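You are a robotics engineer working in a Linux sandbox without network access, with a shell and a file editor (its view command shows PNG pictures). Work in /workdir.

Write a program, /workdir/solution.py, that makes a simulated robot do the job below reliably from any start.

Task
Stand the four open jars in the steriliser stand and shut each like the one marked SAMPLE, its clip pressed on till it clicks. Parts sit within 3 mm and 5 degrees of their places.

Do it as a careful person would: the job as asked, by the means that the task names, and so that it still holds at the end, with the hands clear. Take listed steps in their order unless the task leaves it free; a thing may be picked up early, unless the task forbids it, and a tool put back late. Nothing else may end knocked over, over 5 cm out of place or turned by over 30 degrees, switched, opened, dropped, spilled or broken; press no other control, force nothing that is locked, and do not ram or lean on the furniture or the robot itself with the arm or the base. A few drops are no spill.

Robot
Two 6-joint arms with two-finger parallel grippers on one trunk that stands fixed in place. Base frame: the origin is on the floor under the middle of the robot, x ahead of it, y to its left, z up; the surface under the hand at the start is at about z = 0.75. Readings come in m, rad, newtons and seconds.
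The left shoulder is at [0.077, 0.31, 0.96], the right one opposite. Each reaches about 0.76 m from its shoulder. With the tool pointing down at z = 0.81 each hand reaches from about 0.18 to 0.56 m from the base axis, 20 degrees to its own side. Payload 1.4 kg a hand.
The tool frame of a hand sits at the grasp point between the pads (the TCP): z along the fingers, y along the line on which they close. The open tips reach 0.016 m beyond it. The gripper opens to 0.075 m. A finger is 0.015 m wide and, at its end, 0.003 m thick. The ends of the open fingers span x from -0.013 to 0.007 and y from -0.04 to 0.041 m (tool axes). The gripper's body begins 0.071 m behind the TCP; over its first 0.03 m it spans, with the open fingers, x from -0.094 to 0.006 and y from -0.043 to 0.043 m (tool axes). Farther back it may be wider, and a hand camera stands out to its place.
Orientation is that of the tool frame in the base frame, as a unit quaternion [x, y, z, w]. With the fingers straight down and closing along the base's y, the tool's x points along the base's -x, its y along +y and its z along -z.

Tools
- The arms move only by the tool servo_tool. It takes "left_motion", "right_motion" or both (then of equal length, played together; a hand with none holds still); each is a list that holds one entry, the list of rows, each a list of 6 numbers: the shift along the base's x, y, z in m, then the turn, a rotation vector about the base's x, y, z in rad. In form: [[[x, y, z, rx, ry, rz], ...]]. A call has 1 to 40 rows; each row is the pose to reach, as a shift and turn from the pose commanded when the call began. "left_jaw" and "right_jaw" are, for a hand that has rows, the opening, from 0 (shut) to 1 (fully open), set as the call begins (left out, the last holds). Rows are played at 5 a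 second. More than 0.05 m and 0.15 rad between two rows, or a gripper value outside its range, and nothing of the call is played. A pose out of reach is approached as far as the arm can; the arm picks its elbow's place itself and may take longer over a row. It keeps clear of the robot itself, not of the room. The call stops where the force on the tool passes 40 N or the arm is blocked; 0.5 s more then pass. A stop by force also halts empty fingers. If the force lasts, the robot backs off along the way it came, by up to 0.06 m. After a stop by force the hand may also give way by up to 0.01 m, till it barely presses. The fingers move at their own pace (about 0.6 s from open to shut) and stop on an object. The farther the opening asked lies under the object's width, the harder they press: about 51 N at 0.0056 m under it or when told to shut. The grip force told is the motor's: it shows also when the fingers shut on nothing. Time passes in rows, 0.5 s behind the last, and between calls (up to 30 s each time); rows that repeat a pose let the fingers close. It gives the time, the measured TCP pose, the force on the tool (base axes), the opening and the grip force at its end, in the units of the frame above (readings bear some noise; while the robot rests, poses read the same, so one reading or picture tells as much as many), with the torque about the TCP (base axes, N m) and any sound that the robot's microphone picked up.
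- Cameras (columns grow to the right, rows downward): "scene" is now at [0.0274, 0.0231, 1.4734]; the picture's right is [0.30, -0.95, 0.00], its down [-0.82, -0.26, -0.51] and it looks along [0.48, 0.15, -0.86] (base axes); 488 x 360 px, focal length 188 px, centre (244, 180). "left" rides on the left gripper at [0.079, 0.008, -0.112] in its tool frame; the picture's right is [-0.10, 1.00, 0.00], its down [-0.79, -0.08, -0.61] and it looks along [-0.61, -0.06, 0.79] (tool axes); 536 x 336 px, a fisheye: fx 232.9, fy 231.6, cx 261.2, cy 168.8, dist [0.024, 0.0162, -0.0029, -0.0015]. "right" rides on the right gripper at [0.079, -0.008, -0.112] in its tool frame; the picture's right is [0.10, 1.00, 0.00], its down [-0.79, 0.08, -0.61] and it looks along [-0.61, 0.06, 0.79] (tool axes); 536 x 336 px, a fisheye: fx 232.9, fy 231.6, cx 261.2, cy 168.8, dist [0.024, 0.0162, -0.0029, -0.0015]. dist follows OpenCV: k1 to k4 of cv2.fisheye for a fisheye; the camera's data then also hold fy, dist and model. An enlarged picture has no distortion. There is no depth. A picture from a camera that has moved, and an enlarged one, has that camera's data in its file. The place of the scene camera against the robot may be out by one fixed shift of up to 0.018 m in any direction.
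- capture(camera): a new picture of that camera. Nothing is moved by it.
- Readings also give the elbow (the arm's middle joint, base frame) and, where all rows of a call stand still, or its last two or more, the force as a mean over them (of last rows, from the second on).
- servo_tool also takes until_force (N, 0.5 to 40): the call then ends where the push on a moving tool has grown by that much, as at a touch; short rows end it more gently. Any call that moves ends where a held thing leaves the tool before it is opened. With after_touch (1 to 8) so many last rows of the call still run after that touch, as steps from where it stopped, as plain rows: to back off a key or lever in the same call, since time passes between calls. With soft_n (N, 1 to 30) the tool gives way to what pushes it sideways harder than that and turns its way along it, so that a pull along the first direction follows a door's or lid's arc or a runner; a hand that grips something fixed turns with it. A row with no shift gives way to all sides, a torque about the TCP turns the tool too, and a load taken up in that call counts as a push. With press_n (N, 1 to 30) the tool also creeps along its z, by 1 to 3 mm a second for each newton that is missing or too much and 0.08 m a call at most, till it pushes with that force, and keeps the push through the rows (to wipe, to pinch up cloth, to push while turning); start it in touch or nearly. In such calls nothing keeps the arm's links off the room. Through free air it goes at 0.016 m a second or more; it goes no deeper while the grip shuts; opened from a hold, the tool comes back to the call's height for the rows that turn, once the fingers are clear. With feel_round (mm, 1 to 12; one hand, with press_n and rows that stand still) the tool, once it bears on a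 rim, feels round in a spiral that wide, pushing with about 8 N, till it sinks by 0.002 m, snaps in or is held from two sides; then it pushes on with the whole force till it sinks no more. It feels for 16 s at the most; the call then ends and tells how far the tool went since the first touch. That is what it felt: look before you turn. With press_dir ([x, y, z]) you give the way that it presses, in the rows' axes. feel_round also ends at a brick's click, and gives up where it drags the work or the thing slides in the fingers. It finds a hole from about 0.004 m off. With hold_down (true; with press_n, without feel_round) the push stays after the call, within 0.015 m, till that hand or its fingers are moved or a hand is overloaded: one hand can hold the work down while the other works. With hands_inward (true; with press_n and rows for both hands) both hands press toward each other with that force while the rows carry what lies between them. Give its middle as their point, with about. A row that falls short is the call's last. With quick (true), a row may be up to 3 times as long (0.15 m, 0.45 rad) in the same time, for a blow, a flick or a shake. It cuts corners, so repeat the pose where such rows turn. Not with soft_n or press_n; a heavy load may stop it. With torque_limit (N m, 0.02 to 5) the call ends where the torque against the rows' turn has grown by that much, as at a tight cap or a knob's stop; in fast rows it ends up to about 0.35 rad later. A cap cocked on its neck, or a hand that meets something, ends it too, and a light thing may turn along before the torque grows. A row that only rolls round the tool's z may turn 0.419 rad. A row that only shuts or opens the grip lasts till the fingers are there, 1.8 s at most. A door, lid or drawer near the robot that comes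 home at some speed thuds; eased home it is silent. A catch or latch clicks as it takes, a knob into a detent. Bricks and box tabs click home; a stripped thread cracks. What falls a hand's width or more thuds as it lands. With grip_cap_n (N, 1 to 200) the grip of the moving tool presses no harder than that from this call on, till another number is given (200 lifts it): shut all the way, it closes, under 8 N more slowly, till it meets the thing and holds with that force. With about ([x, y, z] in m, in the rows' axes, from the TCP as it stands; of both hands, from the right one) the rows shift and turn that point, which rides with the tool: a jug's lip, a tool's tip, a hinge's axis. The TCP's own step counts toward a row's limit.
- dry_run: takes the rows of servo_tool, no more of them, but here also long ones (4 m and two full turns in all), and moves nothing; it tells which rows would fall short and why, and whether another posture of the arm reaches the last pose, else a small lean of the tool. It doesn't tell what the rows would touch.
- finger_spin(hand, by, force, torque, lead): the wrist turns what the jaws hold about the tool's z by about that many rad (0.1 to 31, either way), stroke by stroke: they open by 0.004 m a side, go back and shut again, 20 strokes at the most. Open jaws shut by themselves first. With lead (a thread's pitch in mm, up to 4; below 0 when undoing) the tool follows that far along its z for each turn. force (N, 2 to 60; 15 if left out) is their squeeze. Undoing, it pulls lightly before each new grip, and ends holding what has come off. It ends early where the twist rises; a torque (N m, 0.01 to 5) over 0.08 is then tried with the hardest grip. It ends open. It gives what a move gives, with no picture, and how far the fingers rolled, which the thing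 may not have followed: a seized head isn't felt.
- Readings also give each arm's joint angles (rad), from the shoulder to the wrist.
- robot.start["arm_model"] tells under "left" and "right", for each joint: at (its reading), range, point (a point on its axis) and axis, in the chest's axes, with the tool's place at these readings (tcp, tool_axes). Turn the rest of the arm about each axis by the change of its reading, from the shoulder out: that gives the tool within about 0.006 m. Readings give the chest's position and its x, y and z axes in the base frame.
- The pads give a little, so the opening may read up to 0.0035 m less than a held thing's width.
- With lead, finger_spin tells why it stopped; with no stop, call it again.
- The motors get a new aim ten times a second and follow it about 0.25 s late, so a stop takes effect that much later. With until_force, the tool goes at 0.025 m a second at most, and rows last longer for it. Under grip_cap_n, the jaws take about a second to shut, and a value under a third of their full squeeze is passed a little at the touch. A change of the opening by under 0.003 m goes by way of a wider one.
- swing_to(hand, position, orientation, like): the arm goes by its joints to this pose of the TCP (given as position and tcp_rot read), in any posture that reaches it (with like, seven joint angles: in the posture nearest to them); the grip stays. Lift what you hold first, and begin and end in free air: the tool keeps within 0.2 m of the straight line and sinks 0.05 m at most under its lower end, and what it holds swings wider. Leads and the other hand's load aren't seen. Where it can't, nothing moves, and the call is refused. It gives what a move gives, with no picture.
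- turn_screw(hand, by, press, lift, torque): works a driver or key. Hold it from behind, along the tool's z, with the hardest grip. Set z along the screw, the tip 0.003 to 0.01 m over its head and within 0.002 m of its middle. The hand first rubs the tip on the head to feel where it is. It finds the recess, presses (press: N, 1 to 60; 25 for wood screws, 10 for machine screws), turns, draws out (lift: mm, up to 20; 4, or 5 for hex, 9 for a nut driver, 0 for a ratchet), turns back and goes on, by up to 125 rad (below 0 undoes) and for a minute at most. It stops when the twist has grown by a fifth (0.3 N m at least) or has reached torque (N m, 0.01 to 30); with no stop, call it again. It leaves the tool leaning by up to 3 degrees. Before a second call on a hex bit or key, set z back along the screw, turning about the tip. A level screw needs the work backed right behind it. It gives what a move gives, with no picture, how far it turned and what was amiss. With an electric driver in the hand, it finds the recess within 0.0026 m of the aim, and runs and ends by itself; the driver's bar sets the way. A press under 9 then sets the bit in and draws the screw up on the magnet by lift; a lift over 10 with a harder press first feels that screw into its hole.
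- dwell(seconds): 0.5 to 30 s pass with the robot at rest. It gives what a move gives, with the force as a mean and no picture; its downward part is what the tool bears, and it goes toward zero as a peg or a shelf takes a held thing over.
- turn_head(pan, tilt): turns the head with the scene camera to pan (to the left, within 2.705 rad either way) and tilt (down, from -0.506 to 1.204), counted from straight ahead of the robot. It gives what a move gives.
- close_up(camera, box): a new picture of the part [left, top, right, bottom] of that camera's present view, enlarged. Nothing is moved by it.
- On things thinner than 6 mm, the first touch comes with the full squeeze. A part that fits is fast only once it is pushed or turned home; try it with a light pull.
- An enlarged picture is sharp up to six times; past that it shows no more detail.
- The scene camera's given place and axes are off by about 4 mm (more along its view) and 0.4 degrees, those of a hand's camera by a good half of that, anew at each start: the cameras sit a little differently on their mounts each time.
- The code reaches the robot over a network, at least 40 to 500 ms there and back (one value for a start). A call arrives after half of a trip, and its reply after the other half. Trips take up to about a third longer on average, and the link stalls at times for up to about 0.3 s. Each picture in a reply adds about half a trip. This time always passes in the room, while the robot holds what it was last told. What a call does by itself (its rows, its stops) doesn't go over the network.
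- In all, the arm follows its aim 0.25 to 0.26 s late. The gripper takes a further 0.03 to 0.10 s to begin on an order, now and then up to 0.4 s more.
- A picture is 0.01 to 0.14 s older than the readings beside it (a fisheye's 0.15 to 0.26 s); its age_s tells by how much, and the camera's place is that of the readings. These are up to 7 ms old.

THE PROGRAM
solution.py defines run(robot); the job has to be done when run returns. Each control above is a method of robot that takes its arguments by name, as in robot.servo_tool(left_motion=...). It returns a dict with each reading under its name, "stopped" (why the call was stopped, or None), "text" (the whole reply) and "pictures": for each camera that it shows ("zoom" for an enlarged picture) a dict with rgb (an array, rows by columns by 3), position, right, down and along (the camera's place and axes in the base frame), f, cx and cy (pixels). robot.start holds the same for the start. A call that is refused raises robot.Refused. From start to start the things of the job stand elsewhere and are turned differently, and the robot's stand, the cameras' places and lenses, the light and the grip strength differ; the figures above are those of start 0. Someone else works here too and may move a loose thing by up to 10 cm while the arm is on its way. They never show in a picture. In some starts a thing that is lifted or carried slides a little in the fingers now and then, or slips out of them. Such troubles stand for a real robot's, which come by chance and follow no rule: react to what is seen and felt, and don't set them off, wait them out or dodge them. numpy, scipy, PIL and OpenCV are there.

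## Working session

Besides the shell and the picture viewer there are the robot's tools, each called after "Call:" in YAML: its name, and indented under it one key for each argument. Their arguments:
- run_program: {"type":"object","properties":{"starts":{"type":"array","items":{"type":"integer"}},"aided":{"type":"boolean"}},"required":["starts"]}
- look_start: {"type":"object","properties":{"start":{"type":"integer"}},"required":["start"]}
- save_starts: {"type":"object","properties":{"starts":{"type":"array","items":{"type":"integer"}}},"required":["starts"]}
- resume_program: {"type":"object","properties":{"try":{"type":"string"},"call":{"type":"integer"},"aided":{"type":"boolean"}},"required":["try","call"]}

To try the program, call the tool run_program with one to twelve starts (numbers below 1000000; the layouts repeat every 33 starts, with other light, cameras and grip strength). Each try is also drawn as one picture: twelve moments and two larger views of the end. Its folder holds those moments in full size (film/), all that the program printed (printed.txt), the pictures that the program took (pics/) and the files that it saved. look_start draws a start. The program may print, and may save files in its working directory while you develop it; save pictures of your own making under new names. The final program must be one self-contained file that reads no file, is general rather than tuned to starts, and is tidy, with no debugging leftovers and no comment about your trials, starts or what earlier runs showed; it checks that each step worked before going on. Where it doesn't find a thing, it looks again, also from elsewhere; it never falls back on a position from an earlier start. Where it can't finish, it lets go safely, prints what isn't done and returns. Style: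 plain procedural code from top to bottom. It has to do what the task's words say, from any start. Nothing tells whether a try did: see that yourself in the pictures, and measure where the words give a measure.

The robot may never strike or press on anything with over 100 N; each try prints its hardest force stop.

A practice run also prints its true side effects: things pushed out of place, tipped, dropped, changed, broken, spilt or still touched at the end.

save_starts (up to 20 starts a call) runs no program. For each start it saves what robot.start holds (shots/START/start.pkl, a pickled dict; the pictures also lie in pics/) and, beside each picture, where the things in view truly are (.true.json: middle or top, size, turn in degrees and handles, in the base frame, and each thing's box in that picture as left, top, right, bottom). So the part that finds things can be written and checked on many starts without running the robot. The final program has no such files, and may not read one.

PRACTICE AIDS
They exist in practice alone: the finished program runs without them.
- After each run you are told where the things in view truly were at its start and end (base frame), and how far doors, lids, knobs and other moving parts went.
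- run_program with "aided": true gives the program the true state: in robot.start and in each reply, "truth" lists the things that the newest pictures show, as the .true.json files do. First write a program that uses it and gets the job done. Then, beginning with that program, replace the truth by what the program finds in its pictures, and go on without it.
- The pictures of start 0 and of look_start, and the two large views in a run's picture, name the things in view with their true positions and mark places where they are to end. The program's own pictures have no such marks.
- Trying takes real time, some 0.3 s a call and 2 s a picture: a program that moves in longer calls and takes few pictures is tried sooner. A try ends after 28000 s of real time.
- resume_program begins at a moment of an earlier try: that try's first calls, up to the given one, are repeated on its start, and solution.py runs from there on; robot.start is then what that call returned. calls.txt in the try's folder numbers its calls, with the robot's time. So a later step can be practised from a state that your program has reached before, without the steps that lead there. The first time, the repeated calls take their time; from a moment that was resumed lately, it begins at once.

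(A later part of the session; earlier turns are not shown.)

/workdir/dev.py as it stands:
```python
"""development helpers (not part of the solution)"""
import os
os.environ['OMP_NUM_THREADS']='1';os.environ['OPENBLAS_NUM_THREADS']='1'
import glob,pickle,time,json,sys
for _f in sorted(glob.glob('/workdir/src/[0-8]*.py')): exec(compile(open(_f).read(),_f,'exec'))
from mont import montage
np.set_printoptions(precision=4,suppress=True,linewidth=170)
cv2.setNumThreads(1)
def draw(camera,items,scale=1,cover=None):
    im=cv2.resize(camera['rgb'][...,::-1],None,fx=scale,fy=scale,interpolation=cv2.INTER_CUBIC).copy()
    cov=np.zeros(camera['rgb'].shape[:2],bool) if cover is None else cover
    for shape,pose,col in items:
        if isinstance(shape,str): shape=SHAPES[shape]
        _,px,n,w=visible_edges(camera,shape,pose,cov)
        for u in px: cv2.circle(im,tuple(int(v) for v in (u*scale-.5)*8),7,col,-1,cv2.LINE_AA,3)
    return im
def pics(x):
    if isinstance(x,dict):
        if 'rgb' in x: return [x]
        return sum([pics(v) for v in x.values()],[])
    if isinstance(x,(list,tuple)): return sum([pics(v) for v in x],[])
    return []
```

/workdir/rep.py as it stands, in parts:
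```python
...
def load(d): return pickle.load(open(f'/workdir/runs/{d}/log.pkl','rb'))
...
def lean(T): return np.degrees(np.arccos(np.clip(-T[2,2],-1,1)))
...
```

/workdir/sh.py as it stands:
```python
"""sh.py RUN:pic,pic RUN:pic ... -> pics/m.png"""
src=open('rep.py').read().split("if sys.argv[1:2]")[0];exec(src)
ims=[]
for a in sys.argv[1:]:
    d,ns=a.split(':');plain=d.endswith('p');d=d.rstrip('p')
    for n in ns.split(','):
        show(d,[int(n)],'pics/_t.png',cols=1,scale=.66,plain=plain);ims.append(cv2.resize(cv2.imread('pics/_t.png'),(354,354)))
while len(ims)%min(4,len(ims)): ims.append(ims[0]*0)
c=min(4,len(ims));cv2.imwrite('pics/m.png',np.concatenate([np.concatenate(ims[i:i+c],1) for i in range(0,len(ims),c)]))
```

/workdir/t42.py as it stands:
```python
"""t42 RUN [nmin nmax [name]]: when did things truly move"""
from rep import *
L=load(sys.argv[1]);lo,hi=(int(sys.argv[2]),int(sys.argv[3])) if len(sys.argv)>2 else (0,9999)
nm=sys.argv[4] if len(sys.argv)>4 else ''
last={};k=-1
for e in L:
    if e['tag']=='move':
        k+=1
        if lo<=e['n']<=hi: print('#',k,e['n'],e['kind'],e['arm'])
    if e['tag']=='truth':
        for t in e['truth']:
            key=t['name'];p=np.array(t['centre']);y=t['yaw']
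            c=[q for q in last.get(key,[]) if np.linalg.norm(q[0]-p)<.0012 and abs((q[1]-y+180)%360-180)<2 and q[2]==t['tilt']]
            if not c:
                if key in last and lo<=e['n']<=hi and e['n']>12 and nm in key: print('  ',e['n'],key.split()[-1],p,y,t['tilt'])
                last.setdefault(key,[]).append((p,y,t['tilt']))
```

Call:
run_program:
  starts: [160,164,166,171,172,173,174,175,176,178,179,180]
  aided: true

```text
start 160: the program ran to its end; ended at 1637 s after 827 calls; force stops 0; side effects: none; picture: runs/042_start160/film.png
truly, at the start (base frame, m): steriliser stand middle [0.41, 0.11, 0.783], turned -90.0 degrees; ratatouille jar middle [0.23, 0.151, 0.799], turned -137.0 degrees; orange rubber ring middle [0.279, 0.475, 0.777], turned 90.0 degrees; glass jar lid middle [0.218, -0.051, 0.769], turned 122.0 degrees; ratatouille jar middle [0.346, 0.301, 0.799], turned 100.0 degrees; orange rubber ring middle [0.353, 0.475, 0.777], turned 105.0 degrees; glass jar lid middle [0.243, -0.206, 0.769], turned 165.0 degrees; ratatouille jar middle [0.614, 0.304, 0.778], turned -94.0 degrees; orange rubber ring middle [0.427, 0.475, 0.777], turned 120.0 degrees; glass jar lid middle [0.446, -0.058, 0.769], turned -92.0 degrees; ratatouille jar middle [0.225, 0.254, 0.799], turned -89.0 degrees; orange rubber ring middle [0.501, 0.475, 0.777], turned 135.0 degrees; glass jar lid middle [0.594, -0.033, 0.757], turned -4.0 degrees; steel spring clip middle [0.368, -0.175, 0.783], turned 84.0 degrees; steel spring clip middle [0.567, -0.101, 0.777], turned 25.0 degrees; steel spring clip middle [0.599, 0.12, 0.771], turned -55.0 degrees
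truly, at the end (base frame, m): steriliser stand middle [0.41, 0.11, 0.783], turned -90.0 degrees; ratatouille jar middle [0.457, 0.158, 0.803], turned -138.0 degrees; orange rubber ring middle [0.457, 0.158, 0.831], turned 40.0 degrees; glass jar lid middle [0.457, 0.158, 0.84], turned -133.0 degrees; ratatouille jar middle [0.458, 0.064, 0.803], turned 99.0 degrees; orange rubber ring middle [0.364, 0.062, 0.831], turned 0.0 degrees; glass jar lid middle [0.362, 0.158, 0.84], turned 93.0 degrees; ratatouille jar middle [0.363, 0.159, 0.803], turned -7.0 degrees; orange rubber ring middle [0.363, 0.158, 0.831], turned 55.0 degrees; glass jar lid middle [0.458, 0.063, 0.84], turned -92.0 degrees; ratatouille jar middle [0.364, 0.062, 0.803], turned -133.0 degrees; orange rubber ring middle [0.458, 0.063, 0.831], turned 55.0 degrees; glass jar lid middle [0.364, 0.062, 0.84], turned -5.0 degrees; steel spring clip middle [0.458, 0.064, 0.84], turned 135.0 degrees; steel spring clip middle [0.364, 0.062, 0.84], turned 61.0 degrees; steel spring clip middle [0.363, 0.159, 0.84], turned -74.0 degrees

start 164: the program ran to its end; ended at 2412 s after 1151 calls; force stops 0; side effects: jar lid on the floor; picture: runs/042_start164/film.png
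truly, at the start (base frame, m): steriliser stand middle [0.41, 0.16, 0.783], turned -90.0 degrees; ratatouille jar middle [0.241, 0.303, 0.799], turned -40.0 degrees; orange rubber ring middle [0.279, 0.525, 0.777], turned 90.0 degrees; glass jar lid middle [0.27, -0.015, 0.769], turned -90.0 degrees; ratatouille jar middle [0.32, 0.43, 0.799], turned -25.0 degrees; orange rubber ring middle [0.353, 0.525, 0.777], turned 105.0 degrees; glass jar lid middle [0.212, -0.159, 0.769], turned 64.0 degrees; ratatouille jar middle [0.577, 0.104, 0.787], turned -145.0 degrees; orange rubber ring middle [0.427, 0.525, 0.777], turned 120.0 degrees; glass jar lid middle [0.257, 0.165, 0.769], turned 1.0 degrees; ratatouille jar middle [0.598, 0.31, 0.787], turned -126.0 degrees; orange rubber ring middle [0.501, 0.525, 0.777], turned 135.0 degrees; glass jar lid middle [0.353, -0.18, 0.769], turned 140.0 degrees; steel spring clip middle [0.563, 0.211, 0.777], turned -179.0 degrees; steel spring clip middle [0.511, -0.055, 0.783], turned -89.0 degrees; steel spring clip middle [0.563, -0.09, 0.777], turned -4.0 degrees
truly, at the end (base frame, m): steriliser stand middle [0.41, 0.16, 0.783], turned -90.0 degrees; ratatouille jar middle [0.457, 0.208, 0.803], turned -42.0 degrees; orange rubber ring middle [0.364, 0.113, 0.831], turned -2.0 degrees; glass jar lid middle [0.459, 0.113, 0.84], turned -90.0 degrees; ratatouille jar middle [0.458, 0.113, 0.803], turned -28.0 degrees; orange rubber ring middle [0.457, 0.208, 0.831], turned 96.0 degrees; glass jar lid middle [-0.288, -0.619, 0.029], turned -171.0 degrees; ratatouille jar middle [0.363, 0.208, 0.803], turned -143.0 degrees; orange rubber ring middle [0.458, 0.113, 0.831], turned 46.0 degrees; glass jar lid middle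 [0.458, 0.208, 0.84], turned 3.0 degrees; ratatouille jar middle [0.363, 0.113, 0.803], turned -155.0 degrees; orange rubber ring middle [0.364, 0.209, 0.831], turned 80.0 degrees; glass jar lid middle [0.364, 0.113, 0.84], turned -160.0 degrees; steel spring clip middle [0.563, 0.211, 0.777], turned -179.0 degrees; steel spring clip middle [0.458, 0.113, 0.84], turned -45.0 degrees; steel spring clip middle [0.363, 0.113, 0.84], turned 61.0 degrees
Not in place: the lid at cup 3, the clip at cup 3

start 166: the program ran to its end; ended at 1653 s after 899 calls; force stops 0; side effects: none; picture: runs/042_start166/film.png
truly, at the start (base frame, m): steriliser stand middle [0.51, 0.06, 0.783], turned -90.0 degrees; ratatouille jar middle [0.388, 0.268, 0.799], turned -90.0 degrees; orange rubber ring middle [0.379, 0.425, 0.777], turned 90.0 degrees; glass jar lid middle [0.32, 0.146, 0.769], turned 158.0 degrees; ratatouille jar middle [0.32, 0.056, 0.799], turned 162.0 degrees; orange rubber ring middle [0.453, 0.425, 0.777], turned 105.0 degrees; glass jar lid middle [0.37, -0.205, 0.769], turned -90.0 degrees; ratatouille jar middle [0.695, 0.059, 0.787], turned -1.0 degrees; orange rubber ring middle [0.527, 0.425, 0.777], turned 120.0 degrees; glass jar lid middle [0.401, -0.294, 0.769], turned -132.0 degrees; ratatouille jar middle [0.54, 0.33, 0.799], turned 105.0 degrees; orange rubber ring middle [0.601, 0.425, 0.777], turned 135.0 degrees; glass jar lid middle [0.693, -0.028, 0.757], turned -135.0 degrees; steel spring clip middle [0.7, -0.223, 0.771], turned 143.0 degrees; steel spring clip middle [0.564, -0.197, 0.783], turned -65.0 degrees; steel spring clip middle [0.47, -0.138, 0.783], turned -170.0 degrees
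truly, at the end (base frame, m): steriliser stand middle [0.51, 0.06, 0.783], turned -90.0 degrees; ratatouille jar middle [0.462, 0.012, 0.803], turned -92.0 degrees; orange rubber ring middle [0.558, 0.108, 0.831], turned 45.0 degrees; glass jar lid middle [0.559, 0.108, 0.84], turned 158.0 degrees; ratatouille jar middle [0.558, 0.108, 0.803], turned 178.0 degrees; orange rubber ring middle [0.464, 0.107, 0.831], turned 3.0 degrees; glass jar lid middle [0.559, 0.013, 0.84], turned -59.0 degrees; ratatouille jar middle [0.463, 0.108, 0.803], turned -2.0 degrees; orange rubber ring middle [0.461, 0.013, 0.831], turned -2.0 degrees; glass jar lid middle [0.462, 0.013, 0.84], turned -103.0 degrees; ratatouille jar middle [0.558, 0.013, 0.803], turned 75.0 degrees; orange rubber ring middle [0.559, 0.013, 0.831], turned 141.0 degrees; glass jar lid middle [0.463, 0.107, 0.84], turned -93.0 degrees; steel spring clip middle [0.463, 0.108, 0.84], turned -119.0 degrees; steel spring clip middle [0.558, 0.013, 0.84], turned -90.0 degrees; steel spring clip middle [0.558, 0.108, 0.84], turned -90.0 degrees

start 171: the program ran to its end; ended at 1517 s after 801 calls; force stops 0; side effects: none; picture: runs/042_start171/film.png
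truly, at the start (base frame, m): steriliser stand middle [0.41, 0.01, 0.783], turned -90.0 degrees; ratatouille jar middle [0.455, 0.187, 0.799], turned 1.0 degrees; orange rubber ring middle [0.279, 0.375, 0.777], turned 90.0 degrees; glass jar lid middle [0.227, 0.067, 0.769], turned -137.0 degrees; ratatouille jar middle [0.242, 0.159, 0.799], turned 80.0 degrees; orange rubber ring middle [0.353, 0.375, 0.777], turned 105.0 degrees; glass jar lid middle [0.25, -0.297, 0.769], turned 38.0 degrees; ratatouille jar middle [0.58, 0.04, 0.787], turned 28.0 degrees; orange rubber ring middle [0.427, 0.375, 0.777], turned 120.0 degrees; glass jar lid middle [0.283, -0.209, 0.769], turned -13.0 degrees; ratatouille jar middle [0.621, 0.203, 0.778], turned -102.0 degrees; orange rubber ring middle [0.501, 0.375, 0.777], turned 135.0 degrees; glass jar lid middle [0.25, -0.12, 0.769], turned -78.0 degrees; steel spring clip middle [0.55, -0.265, 0.777], turned 83.0 degrees; steel spring clip middle [0.569, -0.321, 0.777], turned -5.0 degrees; steel spring clip middle [0.466, -0.161, 0.783], turned -167.0 degrees
truly, at the end (base frame, m): steriliser stand middle [0.41, 0.01, 0.783], turned -90.0 degrees; ratatouille jar middle [0.459, 0.058, 0.803], turned 0.0 degrees; orange rubber ring middle [0.362, -0.039, 0.831], turned 43.0 degrees; glass jar lid middle [0.364, 0.056, 0.84], turned -138.0 degrees; ratatouille jar middle [0.458, -0.039, 0.803], turned 79.0 degrees; orange rubber ring middle [0.459, 0.057, 0.831], turned 4.0 degrees; glass jar lid middle [0.363, -0.039, 0.84], turned 39.0 degrees; ratatouille jar middle [0.363, -0.038, 0.803], turned 30.0 degrees; orange rubber ring middle [0.363, 0.056, 0.831], turned 48.0 degrees; glass jar lid middle [0.459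, -0.039, 0.84], turned -13.0 degrees; ratatouille jar middle [0.363, 0.057, 0.803], turned 148.0 degrees; orange rubber ring middle [0.459, -0.04, 0.831], turned 135.0 degrees; glass jar lid middle [0.459, 0.058, 0.84], turned -19.0 degrees; steel spring clip middle [0.458, -0.039, 0.84], turned 165.0 degrees; steel spring clip middle [0.363, 0.057, 0.84], turned 91.0 degrees; steel spring clip middle [0.459, 0.058, 0.84], turned 135.0 degrees

start 172: the program ran to its end; ended at 1378 s after 755 calls; force stops 0; side effects: none; picture: runs/042_start172/film.png
truly, at the start (base frame, m): steriliser stand middle [0.51, 0.16, 0.783], turned -90.0 degrees; ratatouille jar middle [0.334, 0.357, 0.799], turned 12.0 degrees; orange rubber ring middle [0.379, 0.525, 0.777], turned 90.0 degrees; glass jar lid middle [0.349, 0.098, 0.769], turned 126.0 degrees; ratatouille jar middle [0.697, 0.361, 0.787], turned 142.0 degrees; orange rubber ring middle [0.453, 0.525, 0.777], turned 105.0 degrees; glass jar lid middle [0.324, -0.097, 0.769], turned 110.0 degrees; ratatouille jar middle [0.677, 0.208, 0.787], turned -79.0 degrees; orange rubber ring middle [0.527, 0.525, 0.777], turned 120.0 degrees; glass jar lid middle [0.462, -0.006, 0.769], turned -139.0 degrees; ratatouille jar middle [0.518, 0.351, 0.799], turned 53.0 degrees; orange rubber ring middle [0.601, 0.525, 0.777], turned 135.0 degrees; glass jar lid middle [0.459, -0.129, 0.769], turned -102.0 degrees; steel spring clip middle [0.32, 0.19, 0.783], turned -76.0 degrees; steel spring clip middle [0.603, -0.015, 0.783], turned -22.0 degrees; steel spring clip middle [0.696, -0.14, 0.771], turned -10.0 degrees
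truly, at the end (base frame, m): steriliser stand middle [0.51, 0.16, 0.783], turned -90.0 degrees; ratatouille jar middle [0.558, 0.208, 0.803], turned 13.0 degrees; orange rubber ring middle [0.558, 0.208, 0.831], turned 52.0 degrees; glass jar lid middle [0.559, 0.113, 0.84], turned 127.0 degrees; ratatouille jar middle [0.463, 0.208, 0.803], turned 141.0 degrees; orange rubber ring middle [0.463, 0.113, 0.831], turned 0.0 degrees; glass jar lid middle [0.463, 0.113, 0.84], turned 109.0 degrees; ratatouille jar middle [0.463, 0.113, 0.803], turned -78.0 degrees; orange rubber ring middle [0.56, 0.112, 0.831], turned 54.0 degrees; glass jar lid middle [0.558, 0.208, 0.84], turned -137.0 degrees; ratatouille jar middle [0.559, 0.112, 0.803], turned 22.0 degrees; orange rubber ring middle [0.463, 0.209, 0.831], turned 149.0 degrees; glass jar lid middle [0.464, 0.209, 0.84], turned -71.0 degrees; steel spring clip middle [0.558, 0.208, 0.84], turned -90.0 degrees; steel spring clip middle [0.559, 0.112, 0.84], turned -44.0 degrees; steel spring clip middle [0.463, 0.208, 0.84], turned 75.0 degrees

start 173: the program ran to its end; ended at 1954 s after 963 calls; force stops 0; side effects: none; picture: runs/042_start173/film.png
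truly, at the start (base frame, m): steriliser stand middle [0.46, 0.16, 0.783], turned -90.0 degrees; ratatouille jar middle [0.317, 0.322, 0.799], turned -122.0 degrees; orange rubber ring middle [0.329, 0.525, 0.777], turned 90.0 degrees; glass jar lid middle [0.283, 0.048, 0.769], turned 145.0 degrees; ratatouille jar middle [0.37, 0.43, 0.799], turned -25.0 degrees; orange rubber ring middle [0.403, 0.525, 0.777], turned 105.0 degrees; glass jar lid middle [0.311, -0.071, 0.769], turned 38.0 degrees; ratatouille jar middle [0.624, 0.325, 0.787], turned 72.0 degrees; orange rubber ring middle [0.477, 0.525, 0.777], turned 120.0 degrees; glass jar lid middle [0.485, -0.015, 0.769], turned -153.0 degrees; ratatouille jar middle [0.491, 0.328, 0.799], turned 24.0 degrees; orange rubber ring middle [0.551, 0.525, 0.777], turned 135.0 degrees; glass jar lid middle [0.61, -0.076, 0.765], turned 98.0 degrees; steel spring clip middle [0.278, 0.187, 0.777], turned 154.0 degrees; steel spring clip middle [0.642, 0.039, 0.771], turned -10.0 degrees; steel spring clip middle [0.497, -0.119, 0.783], turned -140.0 degrees
truly, at the end (base frame, m): steriliser stand middle [0.46, 0.16, 0.783], turned -90.0 degrees; ratatouille jar middle [0.509, 0.112, 0.803], turned -170.0 degrees; orange rubber ring middle [0.508, 0.209, 0.831], turned -3.0 degrees; glass jar lid middle [0.508, 0.21, 0.84], turned 175.0 degrees; ratatouille jar middle [0.508, 0.209, 0.803], turned -69.0 degrees; orange rubber ring middle [0.412, 0.113, 0.831], turned 95.0 degrees; glass jar lid middle [0.509, 0.111, 0.84], turned 69.0 degrees; ratatouille jar middle [0.411, 0.114, 0.803], turned 40.0 degrees; orange rubber ring middle [0.509, 0.111, 0.831], turned 29.0 degrees; glass jar lid middle [0.412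, 0.114, 0.84], turned -108.0 degrees; ratatouille jar middle [0.413, 0.208, 0.803], turned 43.0 degrees; orange rubber ring middle [0.413, 0.208, 0.831], turned 90.0 degrees; glass jar lid middle [0.413, 0.208, 0.84], turned 143.0 degrees; steel spring clip middle [0.508, 0.209, 0.84], turned -105.0 degrees; steel spring clip middle [0.413, 0.208, 0.84], turned 75.0 degrees; steel spring clip middle [0.509, 0.112, 0.84], turned -90.0 degrees

start 174: the program ran to its end; ended at 1629 s after 845 calls; force stops 0; side effects: none; picture: runs/042_start174/film.png
truly, at the start (base frame, m): steriliser stand middle [0.51, 0.11, 0.783], turned -90.0 degrees; ratatouille jar middle [0.381, 0.276, 0.799], turned 46.0 degrees; orange rubber ring middle [0.379, 0.475, 0.777], turned 90.0 degrees; glass jar lid middle [0.325, 0.128, 0.769], turned 148.0 degrees; ratatouille jar middle [0.42, 0.38, 0.799], turned -25.0 degrees; orange rubber ring middle [0.453, 0.475, 0.777], turned 105.0 degrees; glass jar lid middle [0.332, -0.145, 0.769], turned -117.0 degrees; ratatouille jar middle [0.598, 0.303, 0.799], turned 113.0 degrees; orange rubber ring middle [0.527, 0.475, 0.777], turned 120.0 degrees; glass jar lid middle [0.605, -0.109, 0.769], turned -20.0 degrees; ratatouille jar middle [0.7, 0.237, 0.787], turned -168.0 degrees; orange rubber ring middle [0.601, 0.475, 0.777], turned 135.0 degrees; glass jar lid middle [0.478, -0.175, 0.769], turned -128.0 degrees; steel spring clip middle [0.66, 0.01, 0.771], turned 81.0 degrees; steel spring clip middle [0.459, -0.081, 0.783], turned -158.0 degrees; steel spring clip middle [0.67, 0.149, 0.777], turned -3.0 degrees
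truly, at the end (base frame, m): steriliser stand middle [0.51, 0.11, 0.783], turned -90.0 degrees; ratatouille jar middle [0.557, 0.158, 0.803], turned 46.0 degrees; orange rubber ring middle [0.463, 0.062, 0.831], turned -1.0 degrees; glass jar lid middle [0.558, 0.063, 0.84], turned 149.0 degrees; ratatouille jar middle [0.463, 0.062, 0.803], turned -71.0 degrees; orange rubber ring middle [0.464, 0.158, 0.831], turned 79.0 degrees; glass jar lid middle [0.463, 0.159, 0.84], turned -77.0 degrees; ratatouille jar middle [0.557, 0.063, 0.803], turned 83.0 degrees; orange rubber ring middle [0.557, 0.158, 0.831], turned 52.0 degrees; glass jar lid middle [0.464, 0.062, 0.84], turned -18.0 degrees; ratatouille jar middle [0.463, 0.158, 0.803], turned -170.0 degrees; orange rubber ring middle [0.557, 0.064, 0.831], turned 134.0 degrees; glass jar lid middle [0.557, 0.158, 0.84], turned -128.0 degrees; steel spring clip middle [0.463, 0.158, 0.84], turned 31.0 degrees; steel spring clip middle [0.557, 0.063, 0.84], turned -120.0 degrees; steel spring clip middle [0.557, 0.158, 0.84], turned -75.0 degrees

start 175: the program ran to its end; ended at 1759 s after 820 calls; force stops 0; side effects: none; picture: runs/042_start175/film.png
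truly, at the start (base frame, m): steriliser stand middle [0.457, 0.05, 0.783], turned -6.0 degrees; ratatouille jar middle [0.317, 0.234, 0.799], turned -9.0 degrees; orange rubber ring middle [0.379, 0.425, 0.777], turned 90.0 degrees; glass jar lid middle [0.537, -0.224, 0.769], turned -91.0 degrees; ratatouille jar middle [0.542, 0.234, 0.799], turned 10.0 degrees; orange rubber ring middle [0.453, 0.425, 0.777], turned 105.0 degrees; glass jar lid middle [0.334, -0.197, 0.769], turned -157.0 degrees; ratatouille jar middle [0.717, 0.254, 0.778], turned 98.0 degrees; orange rubber ring middle [0.527, 0.425, 0.777], turned 120.0 degrees; glass jar lid middle [0.677, -0.221, 0.757], turned 134.0 degrees; ratatouille jar middle [0.683, 0.16, 0.787], turned -139.0 degrees; orange rubber ring middle [0.601, 0.425, 0.777], turned 135.0 degrees; glass jar lid middle [0.375, -0.293, 0.769], turned 59.0 degrees; steel spring clip middle [0.68, -0.126, 0.771], turned -132.0 degrees; steel spring clip middle [0.572, -0.122, 0.783], turned -114.0 degrees; steel spring clip middle [0.628, -0.011, 0.777], turned -34.0 degrees
truly, at the end (base frame, m): steriliser stand middle [0.457, 0.05, 0.783], turned -6.0 degrees; ratatouille jar middle [0.51, 0.094, 0.803], turned -7.0 degrees; orange rubber ring middle [0.405, 0.006, 0.831], turned -1.0 degrees; glass jar lid middle [0.417, 0.105, 0.84], turned 14.0 degrees; ratatouille jar middle [0.499, -0.001, 0.803], turned -19.0 degrees; orange rubber ring middle [0.416, 0.104, 0.831], turned 0.0 degrees; glass jar lid middle [0.5, -0.001, 0.84], turned -156.0 degrees; ratatouille jar middle [0.416, 0.104, 0.803], turned -136.0 degrees; orange rubber ring middle [0.511, 0.094, 0.831], turned 37.0 degrees; glass jar lid middle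 [0.511, 0.095, 0.84], turned 179.0 degrees; ratatouille jar middle [0.405, 0.007, 0.803], turned -170.0 degrees; orange rubber ring middle [0.499, -0.001, 0.831], turned 133.0 degrees; glass jar lid middle [0.405, 0.007, 0.84], turned 62.0 degrees; steel spring clip middle [0.416, 0.104, 0.84], turned -119.0 degrees; steel spring clip middle [0.499, -0.001, 0.84], turned -88.0 degrees; steel spring clip middle [0.405, 0.007, 0.84], turned -45.0 degrees

start 176: the program ran to its end; ended at 1713 s after 918 calls; force stops 0; side effects: none; picture: runs/042_start176/film.png
truly, at the start (base frame, m): steriliser stand middle [0.51, 0.174, 0.783], turned -90.0 degrees; ratatouille jar middle [0.721, 0.14, 0.778], turned 94.0 degrees; orange rubber ring middle [0.378, 0.539, 0.777], turned 90.0 degrees; glass jar lid middle [0.373, -0.085, 0.769], turned -163.0 degrees; ratatouille jar middle [0.677, 0.353, 0.787], turned 150.0 degrees; orange rubber ring middle [0.452, 0.539, 0.777], turned 105.0 degrees; glass jar lid middle [0.469, -0.173, 0.769], turned -161.0 degrees; ratatouille jar middle [0.557, 0.347, 0.799], turned 46.0 degrees; orange rubber ring middle [0.526, 0.539, 0.777], turned 120.0 degrees; glass jar lid middle [0.329, 0.203, 0.769], turned -136.0 degrees; ratatouille jar middle [0.446, 0.379, 0.799], turned -95.0 degrees; orange rubber ring middle [0.6, 0.539, 0.777], turned 135.0 degrees; glass jar lid middle [0.318, 0.029, 0.769], turned -173.0 degrees; steel spring clip middle [0.409, 0.032, 0.783], turned 180.0 degrees; steel spring clip middle [0.585, -0.009, 0.783], turned -157.0 degrees; steel spring clip middle [0.384, -0.19, 0.783], turned 134.0 degrees
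truly, at the end (base frame, m): steriliser stand middle [0.51, 0.174, 0.783], turned -90.0 degrees; ratatouille jar middle [0.462, 0.222, 0.803], turned 79.0 degrees; orange rubber ring middle [0.463, 0.126, 0.831], turned 128.0 degrees; glass jar lid middle [0.463, 0.126, 0.84], turned -161.0 degrees; ratatouille jar middle [0.464, 0.126, 0.803], turned 148.0 degrees; orange rubber ring middle [0.558, 0.224, 0.831], turned 47.0 degrees; glass jar lid middle [0.462, 0.222, 0.84], turned -116.0 degrees; ratatouille jar middle [0.558, 0.127, 0.803], turned 46.0 degrees; orange rubber ring middle [0.559, 0.128, 0.831], turned 47.0 degrees; glass jar lid middle [0.559, 0.128, 0.84], turned -137.0 degrees; ratatouille jar middle [0.558, 0.223, 0.803], turned -95.0 degrees; orange rubber ring middle [0.462, 0.222, 0.831], turned 1.0 degrees; glass jar lid middle [0.558, 0.224, 0.84], turned -171.0 degrees; steel spring clip middle [0.558, 0.127, 0.84], turned -91.0 degrees; steel spring clip middle [0.464, 0.126, 0.84], turned -120.0 degrees; steel spring clip middle [0.558, 0.223, 0.84], turned 90.0 degrees

start 178: the program ran to its end; ended at 1789 s after 872 calls; force stops 0; side effects: none; picture: runs/042_start178/film.png
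truly, at the start (base frame, m): steriliser stand middle [0.57, 0.012, 0.783], turned -2.0 degrees; ratatouille jar middle [0.669, 0.193, 0.791], turned 63.0 degrees; orange rubber ring middle [0.372, 0.387, 0.777], turned 89.0 degrees; glass jar lid middle [0.316, -0.245, 0.769], turned -65.0 degrees; ratatouille jar middle [0.316, 0.217, 0.799], turned 16.0 degrees; orange rubber ring middle [0.446, 0.387, 0.777], turned 104.0 degrees; glass jar lid middle [0.332, -0.337, 0.769], turned 14.0 degrees; ratatouille jar middle [0.342, 0.072, 0.799], turned 88.0 degrees; orange rubber ring middle [0.52, 0.386, 0.777], turned 119.0 degrees; glass jar lid middle [0.397, -0.048, 0.769], turned -127.0 degrees; ratatouille jar middle [0.532, 0.291, 0.799], turned 104.0 degrees; orange rubber ring middle [0.594, 0.385, 0.777], turned 134.0 degrees; glass jar lid middle [0.442, -0.243, 0.769], turned -91.0 degrees; steel spring clip middle [0.428, -0.342, 0.783], turned 100.0 degrees; steel spring clip middle [0.319, -0.015, 0.783], turned -69.0 degrees; steel spring clip middle [0.545, -0.159, 0.783], turned 27.0 degrees
truly, at the end (base frame, m): steriliser stand middle [0.57, 0.012, 0.783], turned -2.0 degrees; ratatouille jar middle [0.617, -0.038, 0.803], turned 32.0 degrees; orange rubber ring middle [0.618, 0.057, 0.831], turned 43.0 degrees; glass jar lid middle [0.618, 0.057, 0.84], turned -35.0 degrees; ratatouille jar middle [0.525, 0.062, 0.803], turned 16.0 degrees; orange rubber ring middle [0.526, 0.062, 0.831], turned 84.0 degrees; glass jar lid middle [0.521, -0.035, 0.84], turned 73.0 degrees; ratatouille jar middle [0.52, -0.035, 0.803], turned 88.0 degrees; orange rubber ring middle [0.521, -0.035, 0.831], turned 107.0 degrees; glass jar lid middle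 [0.617, -0.037, 0.84], turned -127.0 degrees; ratatouille jar middle [0.619, 0.058, 0.803], turned 75.0 degrees; orange rubber ring middle [0.617, -0.037, 0.831], turned 124.0 degrees; glass jar lid middle [0.526, 0.062, 0.84], turned -47.0 degrees; steel spring clip middle [0.52, -0.035, 0.84], turned 149.0 degrees; steel spring clip middle [0.619, 0.058, 0.84], turned -91.0 degrees; steel spring clip middle [0.617, -0.038, 0.84], turned 59.0 degrees

start 179: the program ran to its end; ended at 2218 s after 1047 calls; force stops 1, the hardest at 40 N; side effects: none; picture: runs/042_start179/film.png
truly, at the start (base frame, m): steriliser stand middle [0.502, 0.144, 0.783], turned -90.0 degrees; ratatouille jar middle [0.355, 0.331, 0.799], turned 65.0 degrees; orange rubber ring middle [0.372, 0.509, 0.777], turned 90.0 degrees; glass jar lid middle [0.32, -0.031, 0.769], turned 111.0 degrees; ratatouille jar middle [0.628, 0.346, 0.799], turned 36.0 degrees; orange rubber ring middle [0.446, 0.509, 0.777], turned 105.0 degrees; glass jar lid middle [0.35, -0.172, 0.769], turned 153.0 degrees; ratatouille jar middle [0.685, 0.259, 0.787], turned -99.0 degrees; orange rubber ring middle [0.52, 0.509, 0.777], turned 120.0 degrees; glass jar lid middle [0.32, 0.064, 0.769], turned -158.0 degrees; ratatouille jar middle [0.532, 0.414, 0.799], turned 105.0 degrees; orange rubber ring middle [0.594, 0.509, 0.777], turned 135.0 degrees; glass jar lid middle [0.692, 0.027, 0.757], turned 175.0 degrees; steel spring clip middle [0.7, -0.032, 0.771], turned -6.0 degrees; steel spring clip middle [0.542, -0.027, 0.783], turned -92.0 degrees; steel spring clip middle [0.481, -0.019, 0.783], turned -155.0 degrees
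truly, at the end (base frame, m): steriliser stand middle [0.502, 0.144, 0.783], turned -90.0 degrees; ratatouille jar middle [0.55, 0.191, 0.803], turned 67.0 degrees; orange rubber ring middle [0.55, 0.19, 0.831], turned 54.0 degrees; glass jar lid middle [0.55, 0.191, 0.84], turned 141.0 degrees; ratatouille jar middle [0.454, 0.097, 0.803], turned 32.0 degrees; orange rubber ring middle [0.454, 0.098, 0.831], turned 77.0 degrees; glass jar lid middle [0.457, 0.193, 0.84], turned -162.0 degrees; ratatouille jar middle [0.456, 0.192, 0.803], turned -99.0 degrees; orange rubber ring middle [0.551, 0.096, 0.831], turned 37.0 degrees; glass jar lid middle [0.552, 0.096, 0.84], turned -157.0 degrees; ratatouille jar middle [0.551, 0.096, 0.803], turned 75.0 degrees; orange rubber ring middle [0.456, 0.193, 0.831], turned 143.0 degrees; glass jar lid middle [0.454, 0.098, 0.84], turned 128.0 degrees; steel spring clip middle [0.456, 0.192, 0.84], turned 75.0 degrees; steel spring clip middle [0.55, 0.191, 0.84], turned -75.0 degrees; steel spring clip middle [0.551, 0.096, 0.84], turned -105.0 degrees

start 180: the program ran to its end; ended at 1524 s after 785 calls; force stops 0; side effects: none; picture: runs/042_start180/film.png
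truly, at the start (base frame, m): steriliser stand middle [0.473, 0.201, 0.783], turned -173.0 degrees; ratatouille jar middle [0.318, 0.386, 0.799], turned 62.0 degrees; orange rubber ring middle [0.329, 0.575, 0.777], turned 90.0 degrees; glass jar lid middle [0.267, 0.023, 0.769], turned 20.0 degrees; ratatouille jar middle [0.37, 0.48, 0.799], turned -25.0 degrees; orange rubber ring middle [0.403, 0.575, 0.777], turned 105.0 degrees; glass jar lid middle [0.319, -0.147, 0.769], turned 30.0 degrees; ratatouille jar middle [0.557, 0.409, 0.799], turned -58.0 degrees; orange rubber ring middle [0.477, 0.575, 0.777], turned 120.0 degrees; glass jar lid middle [0.295, 0.131, 0.769], turned 12.0 degrees; ratatouille jar middle [0.267, 0.29, 0.799], turned 139.0 degrees; orange rubber ring middle [0.551, 0.575, 0.777], turned 135.0 degrees; glass jar lid middle [0.423, -0.103, 0.769], turned -56.0 degrees; steel spring clip middle [0.63, 0.044, 0.771], turned 116.0 degrees; steel spring clip middle [0.635, -0.047, 0.771], turned -60.0 degrees; steel spring clip middle [0.648, 0.268, 0.771], turned -146.0 degrees
truly, at the end (base frame, m): steriliser stand middle [0.473, 0.201, 0.783], turned -173.0 degrees; ratatouille jar middle [0.514, 0.256, 0.803], turned 62.0 degrees; orange rubber ring middle [0.515, 0.256, 0.831], turned -1.0 degrees; glass jar lid middle [0.528, 0.16, 0.84], turned 65.0 degrees; ratatouille jar middle [0.528, 0.16, 0.803], turned -71.0 degrees; orange rubber ring middle [0.432, 0.148, 0.831], turned 55.0 degrees; glass jar lid middle [0.432, 0.148, 0.84], turned 31.0 degrees; ratatouille jar middle [0.42, 0.243, 0.803], turned -59.0 degrees; orange rubber ring middle [0.528, 0.159, 0.831], turned 48.0 degrees; glass jar lid middle [0.515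, 0.256, 0.84], turned 13.0 degrees; ratatouille jar middle [0.431, 0.147, 0.803], turned 138.0 degrees; orange rubber ring middle [0.42, 0.243, 0.831], turned 69.0 degrees; glass jar lid middle [0.42, 0.242, 0.84], turned -55.0 degrees; steel spring clip middle [0.42, 0.243, 0.84], turned 149.0 degrees; steel spring clip middle [0.431, 0.147, 0.84], turned -45.0 degrees; steel spring clip middle [0.514, 0.256, 0.84], turned -90.0 degrees
```

```bash
cd /workdir; python3 rep.py b 042; python3 rep.py b 042_start164 x
```

```text
042_start160 t1636 [4, 4, 4, 4] loose [] | 12 Lr0~[568 stopped in row 9 (right hand): the held thing left the tool; the comma ] NOPUT moves 20
042_start164 t2409 [4, 4, 2, 4] loose ['clip'] | 1 Jl5 NOTAKE|9 Rl10 re re 1.4|13 Ll30[604 stopped in row 7 (left hand): the held thing left the tool; the comman heard: thud, thud] NOTAKE SEARCH|15 Cr48 NOPUT|18 Cl0 1.1 SEARCH moves 19
042_start166 t1653 [4, 4, 4, 4] loose [] | 14 Ll5 NOTAKE moves 22
042_start171 t1517 [4, 4, 4, 4] loose [] | 13 Cr15 2.3 moves 18
042_start172 t1378 [4, 4, 4, 4] loose [] | 13 Cl20 NOCLICK 1.1 moves 17
042_start173 t1953 [4, 4, 4, 4] loose [] | 0 Jl15[102 stopped in row 12 (left hand): the held thing left the tool; the comma ] NOPUT|1 Jl40~ NOTAKE|10 Rl15 NOTAKE|12 Ll15[578 stopped in row 10 (left hand): the held thing left the tool; the comma ] NOPUT|15 Ll20[688 stopped in row 10 (left hand): the held thing left the tool; the comma ] NOPUT moves 23
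042_start174 t1628 [4, 4, 4, 4] loose [] | 9 Ll30[459 stopped in row 7 (left hand): the held thing left the tool; the comman ] NOTAKE|17 Cr48~ ANCH moves 19
042_start175 t1758 [4, 4, 4, 4] loose [] | 14 Cr40 NOTAKE|16 Cr48 2.4 moves 19
042_start176 t1712 [4, 4, 4, 4] loose ['ring'] | 6 Rl15 NOTAKE|9 Rl30 NOTAKE|10 Rl62 NOTAKE|16 Cl25 2.3 moves 23
042_start178 t1789 [4, 4, 4, 4] loose [] | 0 Jl48 re re 1.0|1 Jl35 re re re 0.5|16 Cr35 NOCLICK 1.4 moves 17
042_start179 t2217 [4, 4, 4, 4] loose [] | 0 Ll40~[99 stopped in row 4 (left hand): the force on the tool passed its limit a ] moves 27
042_start180 t1523 [4, 4, 4, 4] loose [] | 15 Cr48[754 stopped in row 6 (right hand): the arm was blocked; the commanded pose ] NOCLICK 1.0 moves 16
042_start164 t2409 [4, 4, 2, 4] loose ['clip'] | 0 Ll0~|1 Jl5 NOTAKE|2 Jl5 1.5|3 Jl0 0.5|4 Jl25 0.8|5 Jl25 0.9|6 Rl5 re 1.4|7 Rl0 re 0.6|8 Rl5 re 1.0|9 Rl10 re re 1.4|10 Ll10 1.3|11 Ll5 1.4|12 Lr20 1.1|13 Ll30[604 stopped in row 7 (left hand): the held thing left the tool; the comman heard: thud, thud] NOTAKE SEARCH|14 Cr35 0.6|15 Cr48 NOPUT|16 Cl5 0.6|17 Cr35~|18 Cl0 1.1 SEARCH moves 19
```

```bash
cd /workdir; python3 rep.py 042_start164 13 13 | cut -c1-220 | head -12; python3 t42.py 042_start164 560 640 lid; python3 rep.py 042_start174 9 9 | cut -c1-220 | head; python3 t42.py 042_start174 440 480 lid; grep -h "left the tool" runs/03[379]*/calls.txt runs/042*/calls.txt | head -0; cat > t82.py <<'E'
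from rep import *
for d in sorted(sum([glob.glob('runs/%s*'%p) for p in sys.argv[1:]],[])):
    d=os.path.basename(d)
    try: L=load(d)
    except: continue
    for i,e in enumerate(L):
        if e['tag']=='move': mv=e;z0=None
        if e['tag']=='play' and e['by']=='set_jaws' and z0 is None: z0=e
        if e['tag']=='call' and e['stopped'] and 'left the tool' in e['stopped']:
            p=[q for q in L[i:i+3] if q['tag']=='play'][0]
            print(d[:3],d[9:],mv['kind'],round(lean(mv['hold'])),p['by'],e['stopped'][11:18],'/',p['rows'],'w%.1f'%(z0['opening']*1e3),'dt%.1f'%(e['t']-z0['t']),(mv['pose'][:3,3]*1e3).round(),e['snd'])
E
python3 t82.py 033 037 039 042
```

```text
#13 n594 t1203 lid left 29° [ 214. -156.  762.]->[363. 213. 832.] SEAT cost 9.9 cpu 3
  fit599 refit lid 0.51 (0.8 -2.0 2.4|-0.9 0.2 -0.4)
  creep (2.2 -1.5 -37.4) (-0.6 0.4 -9.4) (0.0 1.3 -2.3) (-0.1 0.7 0.6) rot [ 0.  -0.3 -0. ]
  !! 604 stopped in row 7 (left hand): the held thing left the tool; the commanded pose is now the measured one ['heard: thud, thud']
  fit608 refit lid 0.10 (-3.0 -2.2 -0.9|-0.2 0.0 -0.2)
  took False 74.2
# 12 560 lid right
   576 lid [0.364 0.113 0.873] -162.0 3
   584 lid [0.364 0.113 0.84 ] -160.0 0
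# 13 594 lid left
   608 lid [-0.498 -0.653  0.029] -171.0 90
   613 lid [-0.288 -0.619  0.029] -171.0 90

#9 n449 t871 lid left 29° [ 331. -144.  762.]->[560.  65. 832.] SEAT cost 1.9 cpu 1
  fit454 refit lid 0.66 (-1.3 -1.5 3.7|-1.5 -0.0 -0.0)
  creep (-0.1 -1.7 -29.1) (0.8 -1.6 -5.9) (-0.4 1.9 -2.8) (-0.4 0.9 0.3) rot [-0.9 -0.7 -0.2]
  !! 459 stopped in row 7 (left hand): the held thing left the tool; the commanded pose is now the measured one []
  fit463 refit lid 0.66 (3.3 1.6 1.6|-0.1 -0.2 -0.0)
  took False 74.8
# 9 449 lid left
   463 lid [ 0.335 -0.143  0.769] -122.0 0
# 10 473 lid left
037 141 jar 10 rise row 7 ( / 7 w56.9 dt3.2 [412. 387. 762.] []
037 141 ring 25 travel row 14  / 17 w4.0 dt8.9 [594. 483. 776.] ['heard: thud']
037 154 lid 10 rise row 7 ( / 7 w56.5 dt2.9 [ 342. -102.  762.] []Traceback (most recent call last):
  File "/workdir/t82.py", line 11, in <module>
    print(d[:3],d[9:],mv['kind'],round(lean(mv['hold'])),p['by'],e['stopped'][11:18],'/',p['rows'],'w%.1f'%(z0['opening']*1e3),'dt%.1f'%(e['t']-z0['t']),(mv['pose'][:3,3]*1e3).round(),e['snd'])
                                                                                                            ~~^^^^^^^^^^^
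TypeError: 'NoneType' object is not subscriptable
```

```bash
cd /workdir; sed -i "s/and z0 is None: z0=e/and z0 is None: z0=e\n        if e['tag']=='play': lp=e/; s/p=\[q for q in L\[i:i+3\] if q\['tag'\]=='play'\]\[0\]/p=[q for q in L[i:i+3] if q['tag']=='play'][0];z0=z0 or lp/" t82.py; python3 t82.py 033 037 039 042; python3 rep.py 042_start164 13 13 1 | grep play | head -12; python3 sh.py 042_start164:599,608 042_start174:454,463
```

```text
037 141 jar 10 rise row 7 ( / 7 w56.9 dt3.2 [412. 387. 762.] []
037 141 ring 25 travel row 14  / 17 w4.0 dt8.9 [594. 483. 776.] ['heard: thud']
037 154 lid 10 rise row 7 ( / 7 w56.5 dt2.9 [ 342. -102.  762.] []
037 156 ring 10 set_jaws row 5 ( / 5 w16.8 dt2.0 [318. 412. 776.] []
039 168 jar 5 rise row 7 ( / 7 w56.8 dt2.9 [334. 276. 762.] []
039 168 lid 25 travel row 10  / 10 w56.8 dt5.6 [ 578. -116.  750.] []
042 160 lid 0 travel row 9 ( / 9 w56.7 dt5.5 [ 242. -203.  762.] []
042 164 lid 30 rise row 7 ( / 7 w56.4 dt3.1 [ 214. -156.  762.] ['heard: thud, thud']
042 173 jar 15 travel row 12  / 12 w56.9 dt8.0 [497. 328. 763.] []
042 173 lid 15 travel row 10  / 10 w56.4 dt5.1 [318. -72. 762.] []
042 173 lid 20 travel row 10  / 10 w56.7 dt5.1 [493. -15. 762.] []
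042 174 lid 30 rise row 7 ( / 7 w56.8 dt3.1 [ 331. -144.  762.] []
  play 595 travel 27 (209.8 -156.0 920.5) [ -7.  19.   1.   8. -17.  13.] w75.0 0.0
  play 597 arrive 17 (209.5 -155.4 820.2) [  7.  23.  25. -32. -19.  15.] w75.0 0.0
  play 598 hand_view 1 (209.3 -155.5 820.1) [  7.  23.  25. -32. -17.  15.] w75.0 0.0
  play 603 set_jaws 5 (210.8 -156.7 779.7) [  6.  29.   4. -18.  -3.   6.] w56.4 0.0
  play 604 rise 7 (212.5 -157.5 791.0) [0. 0. 0. 0. 0. 0.] w0.0 0.3
  play 605 set_jaws 5 (212.4 -157.6 791.0) [ 0. -0.  0.  0.  0. -0.] w74.2 0.3
  play 606 rise 8 (209.9 -156.1 848.6) [ -2. -38.   2.  19.   1.   0.] w74.2 0.0
  play 607 hand_view 1 (210.0 -156.0 848.7) [ -3. -38.   2.  18.   1.   2.] w74.2 0.0
  play 609 travel 9 (210.6 -155.7 920.9) [ -3. -40. -14.  17.  -1.   2.] w74.2 0.0
  play 610 travel 27 (180.6 480.5 999.1) [  4. -23.  16.  19.  17. -12.] w74.2 0.0
  play 612 arrive 15 (180.4 480.3 999.8) [ 10.  18.  16. -21. -22.  15.] w74.2 0.0
  play 619 travel 27 (288.4 -223.5 992.1) [  8. -11.   9. -14.  20.  14.] w74.8 0.0
```

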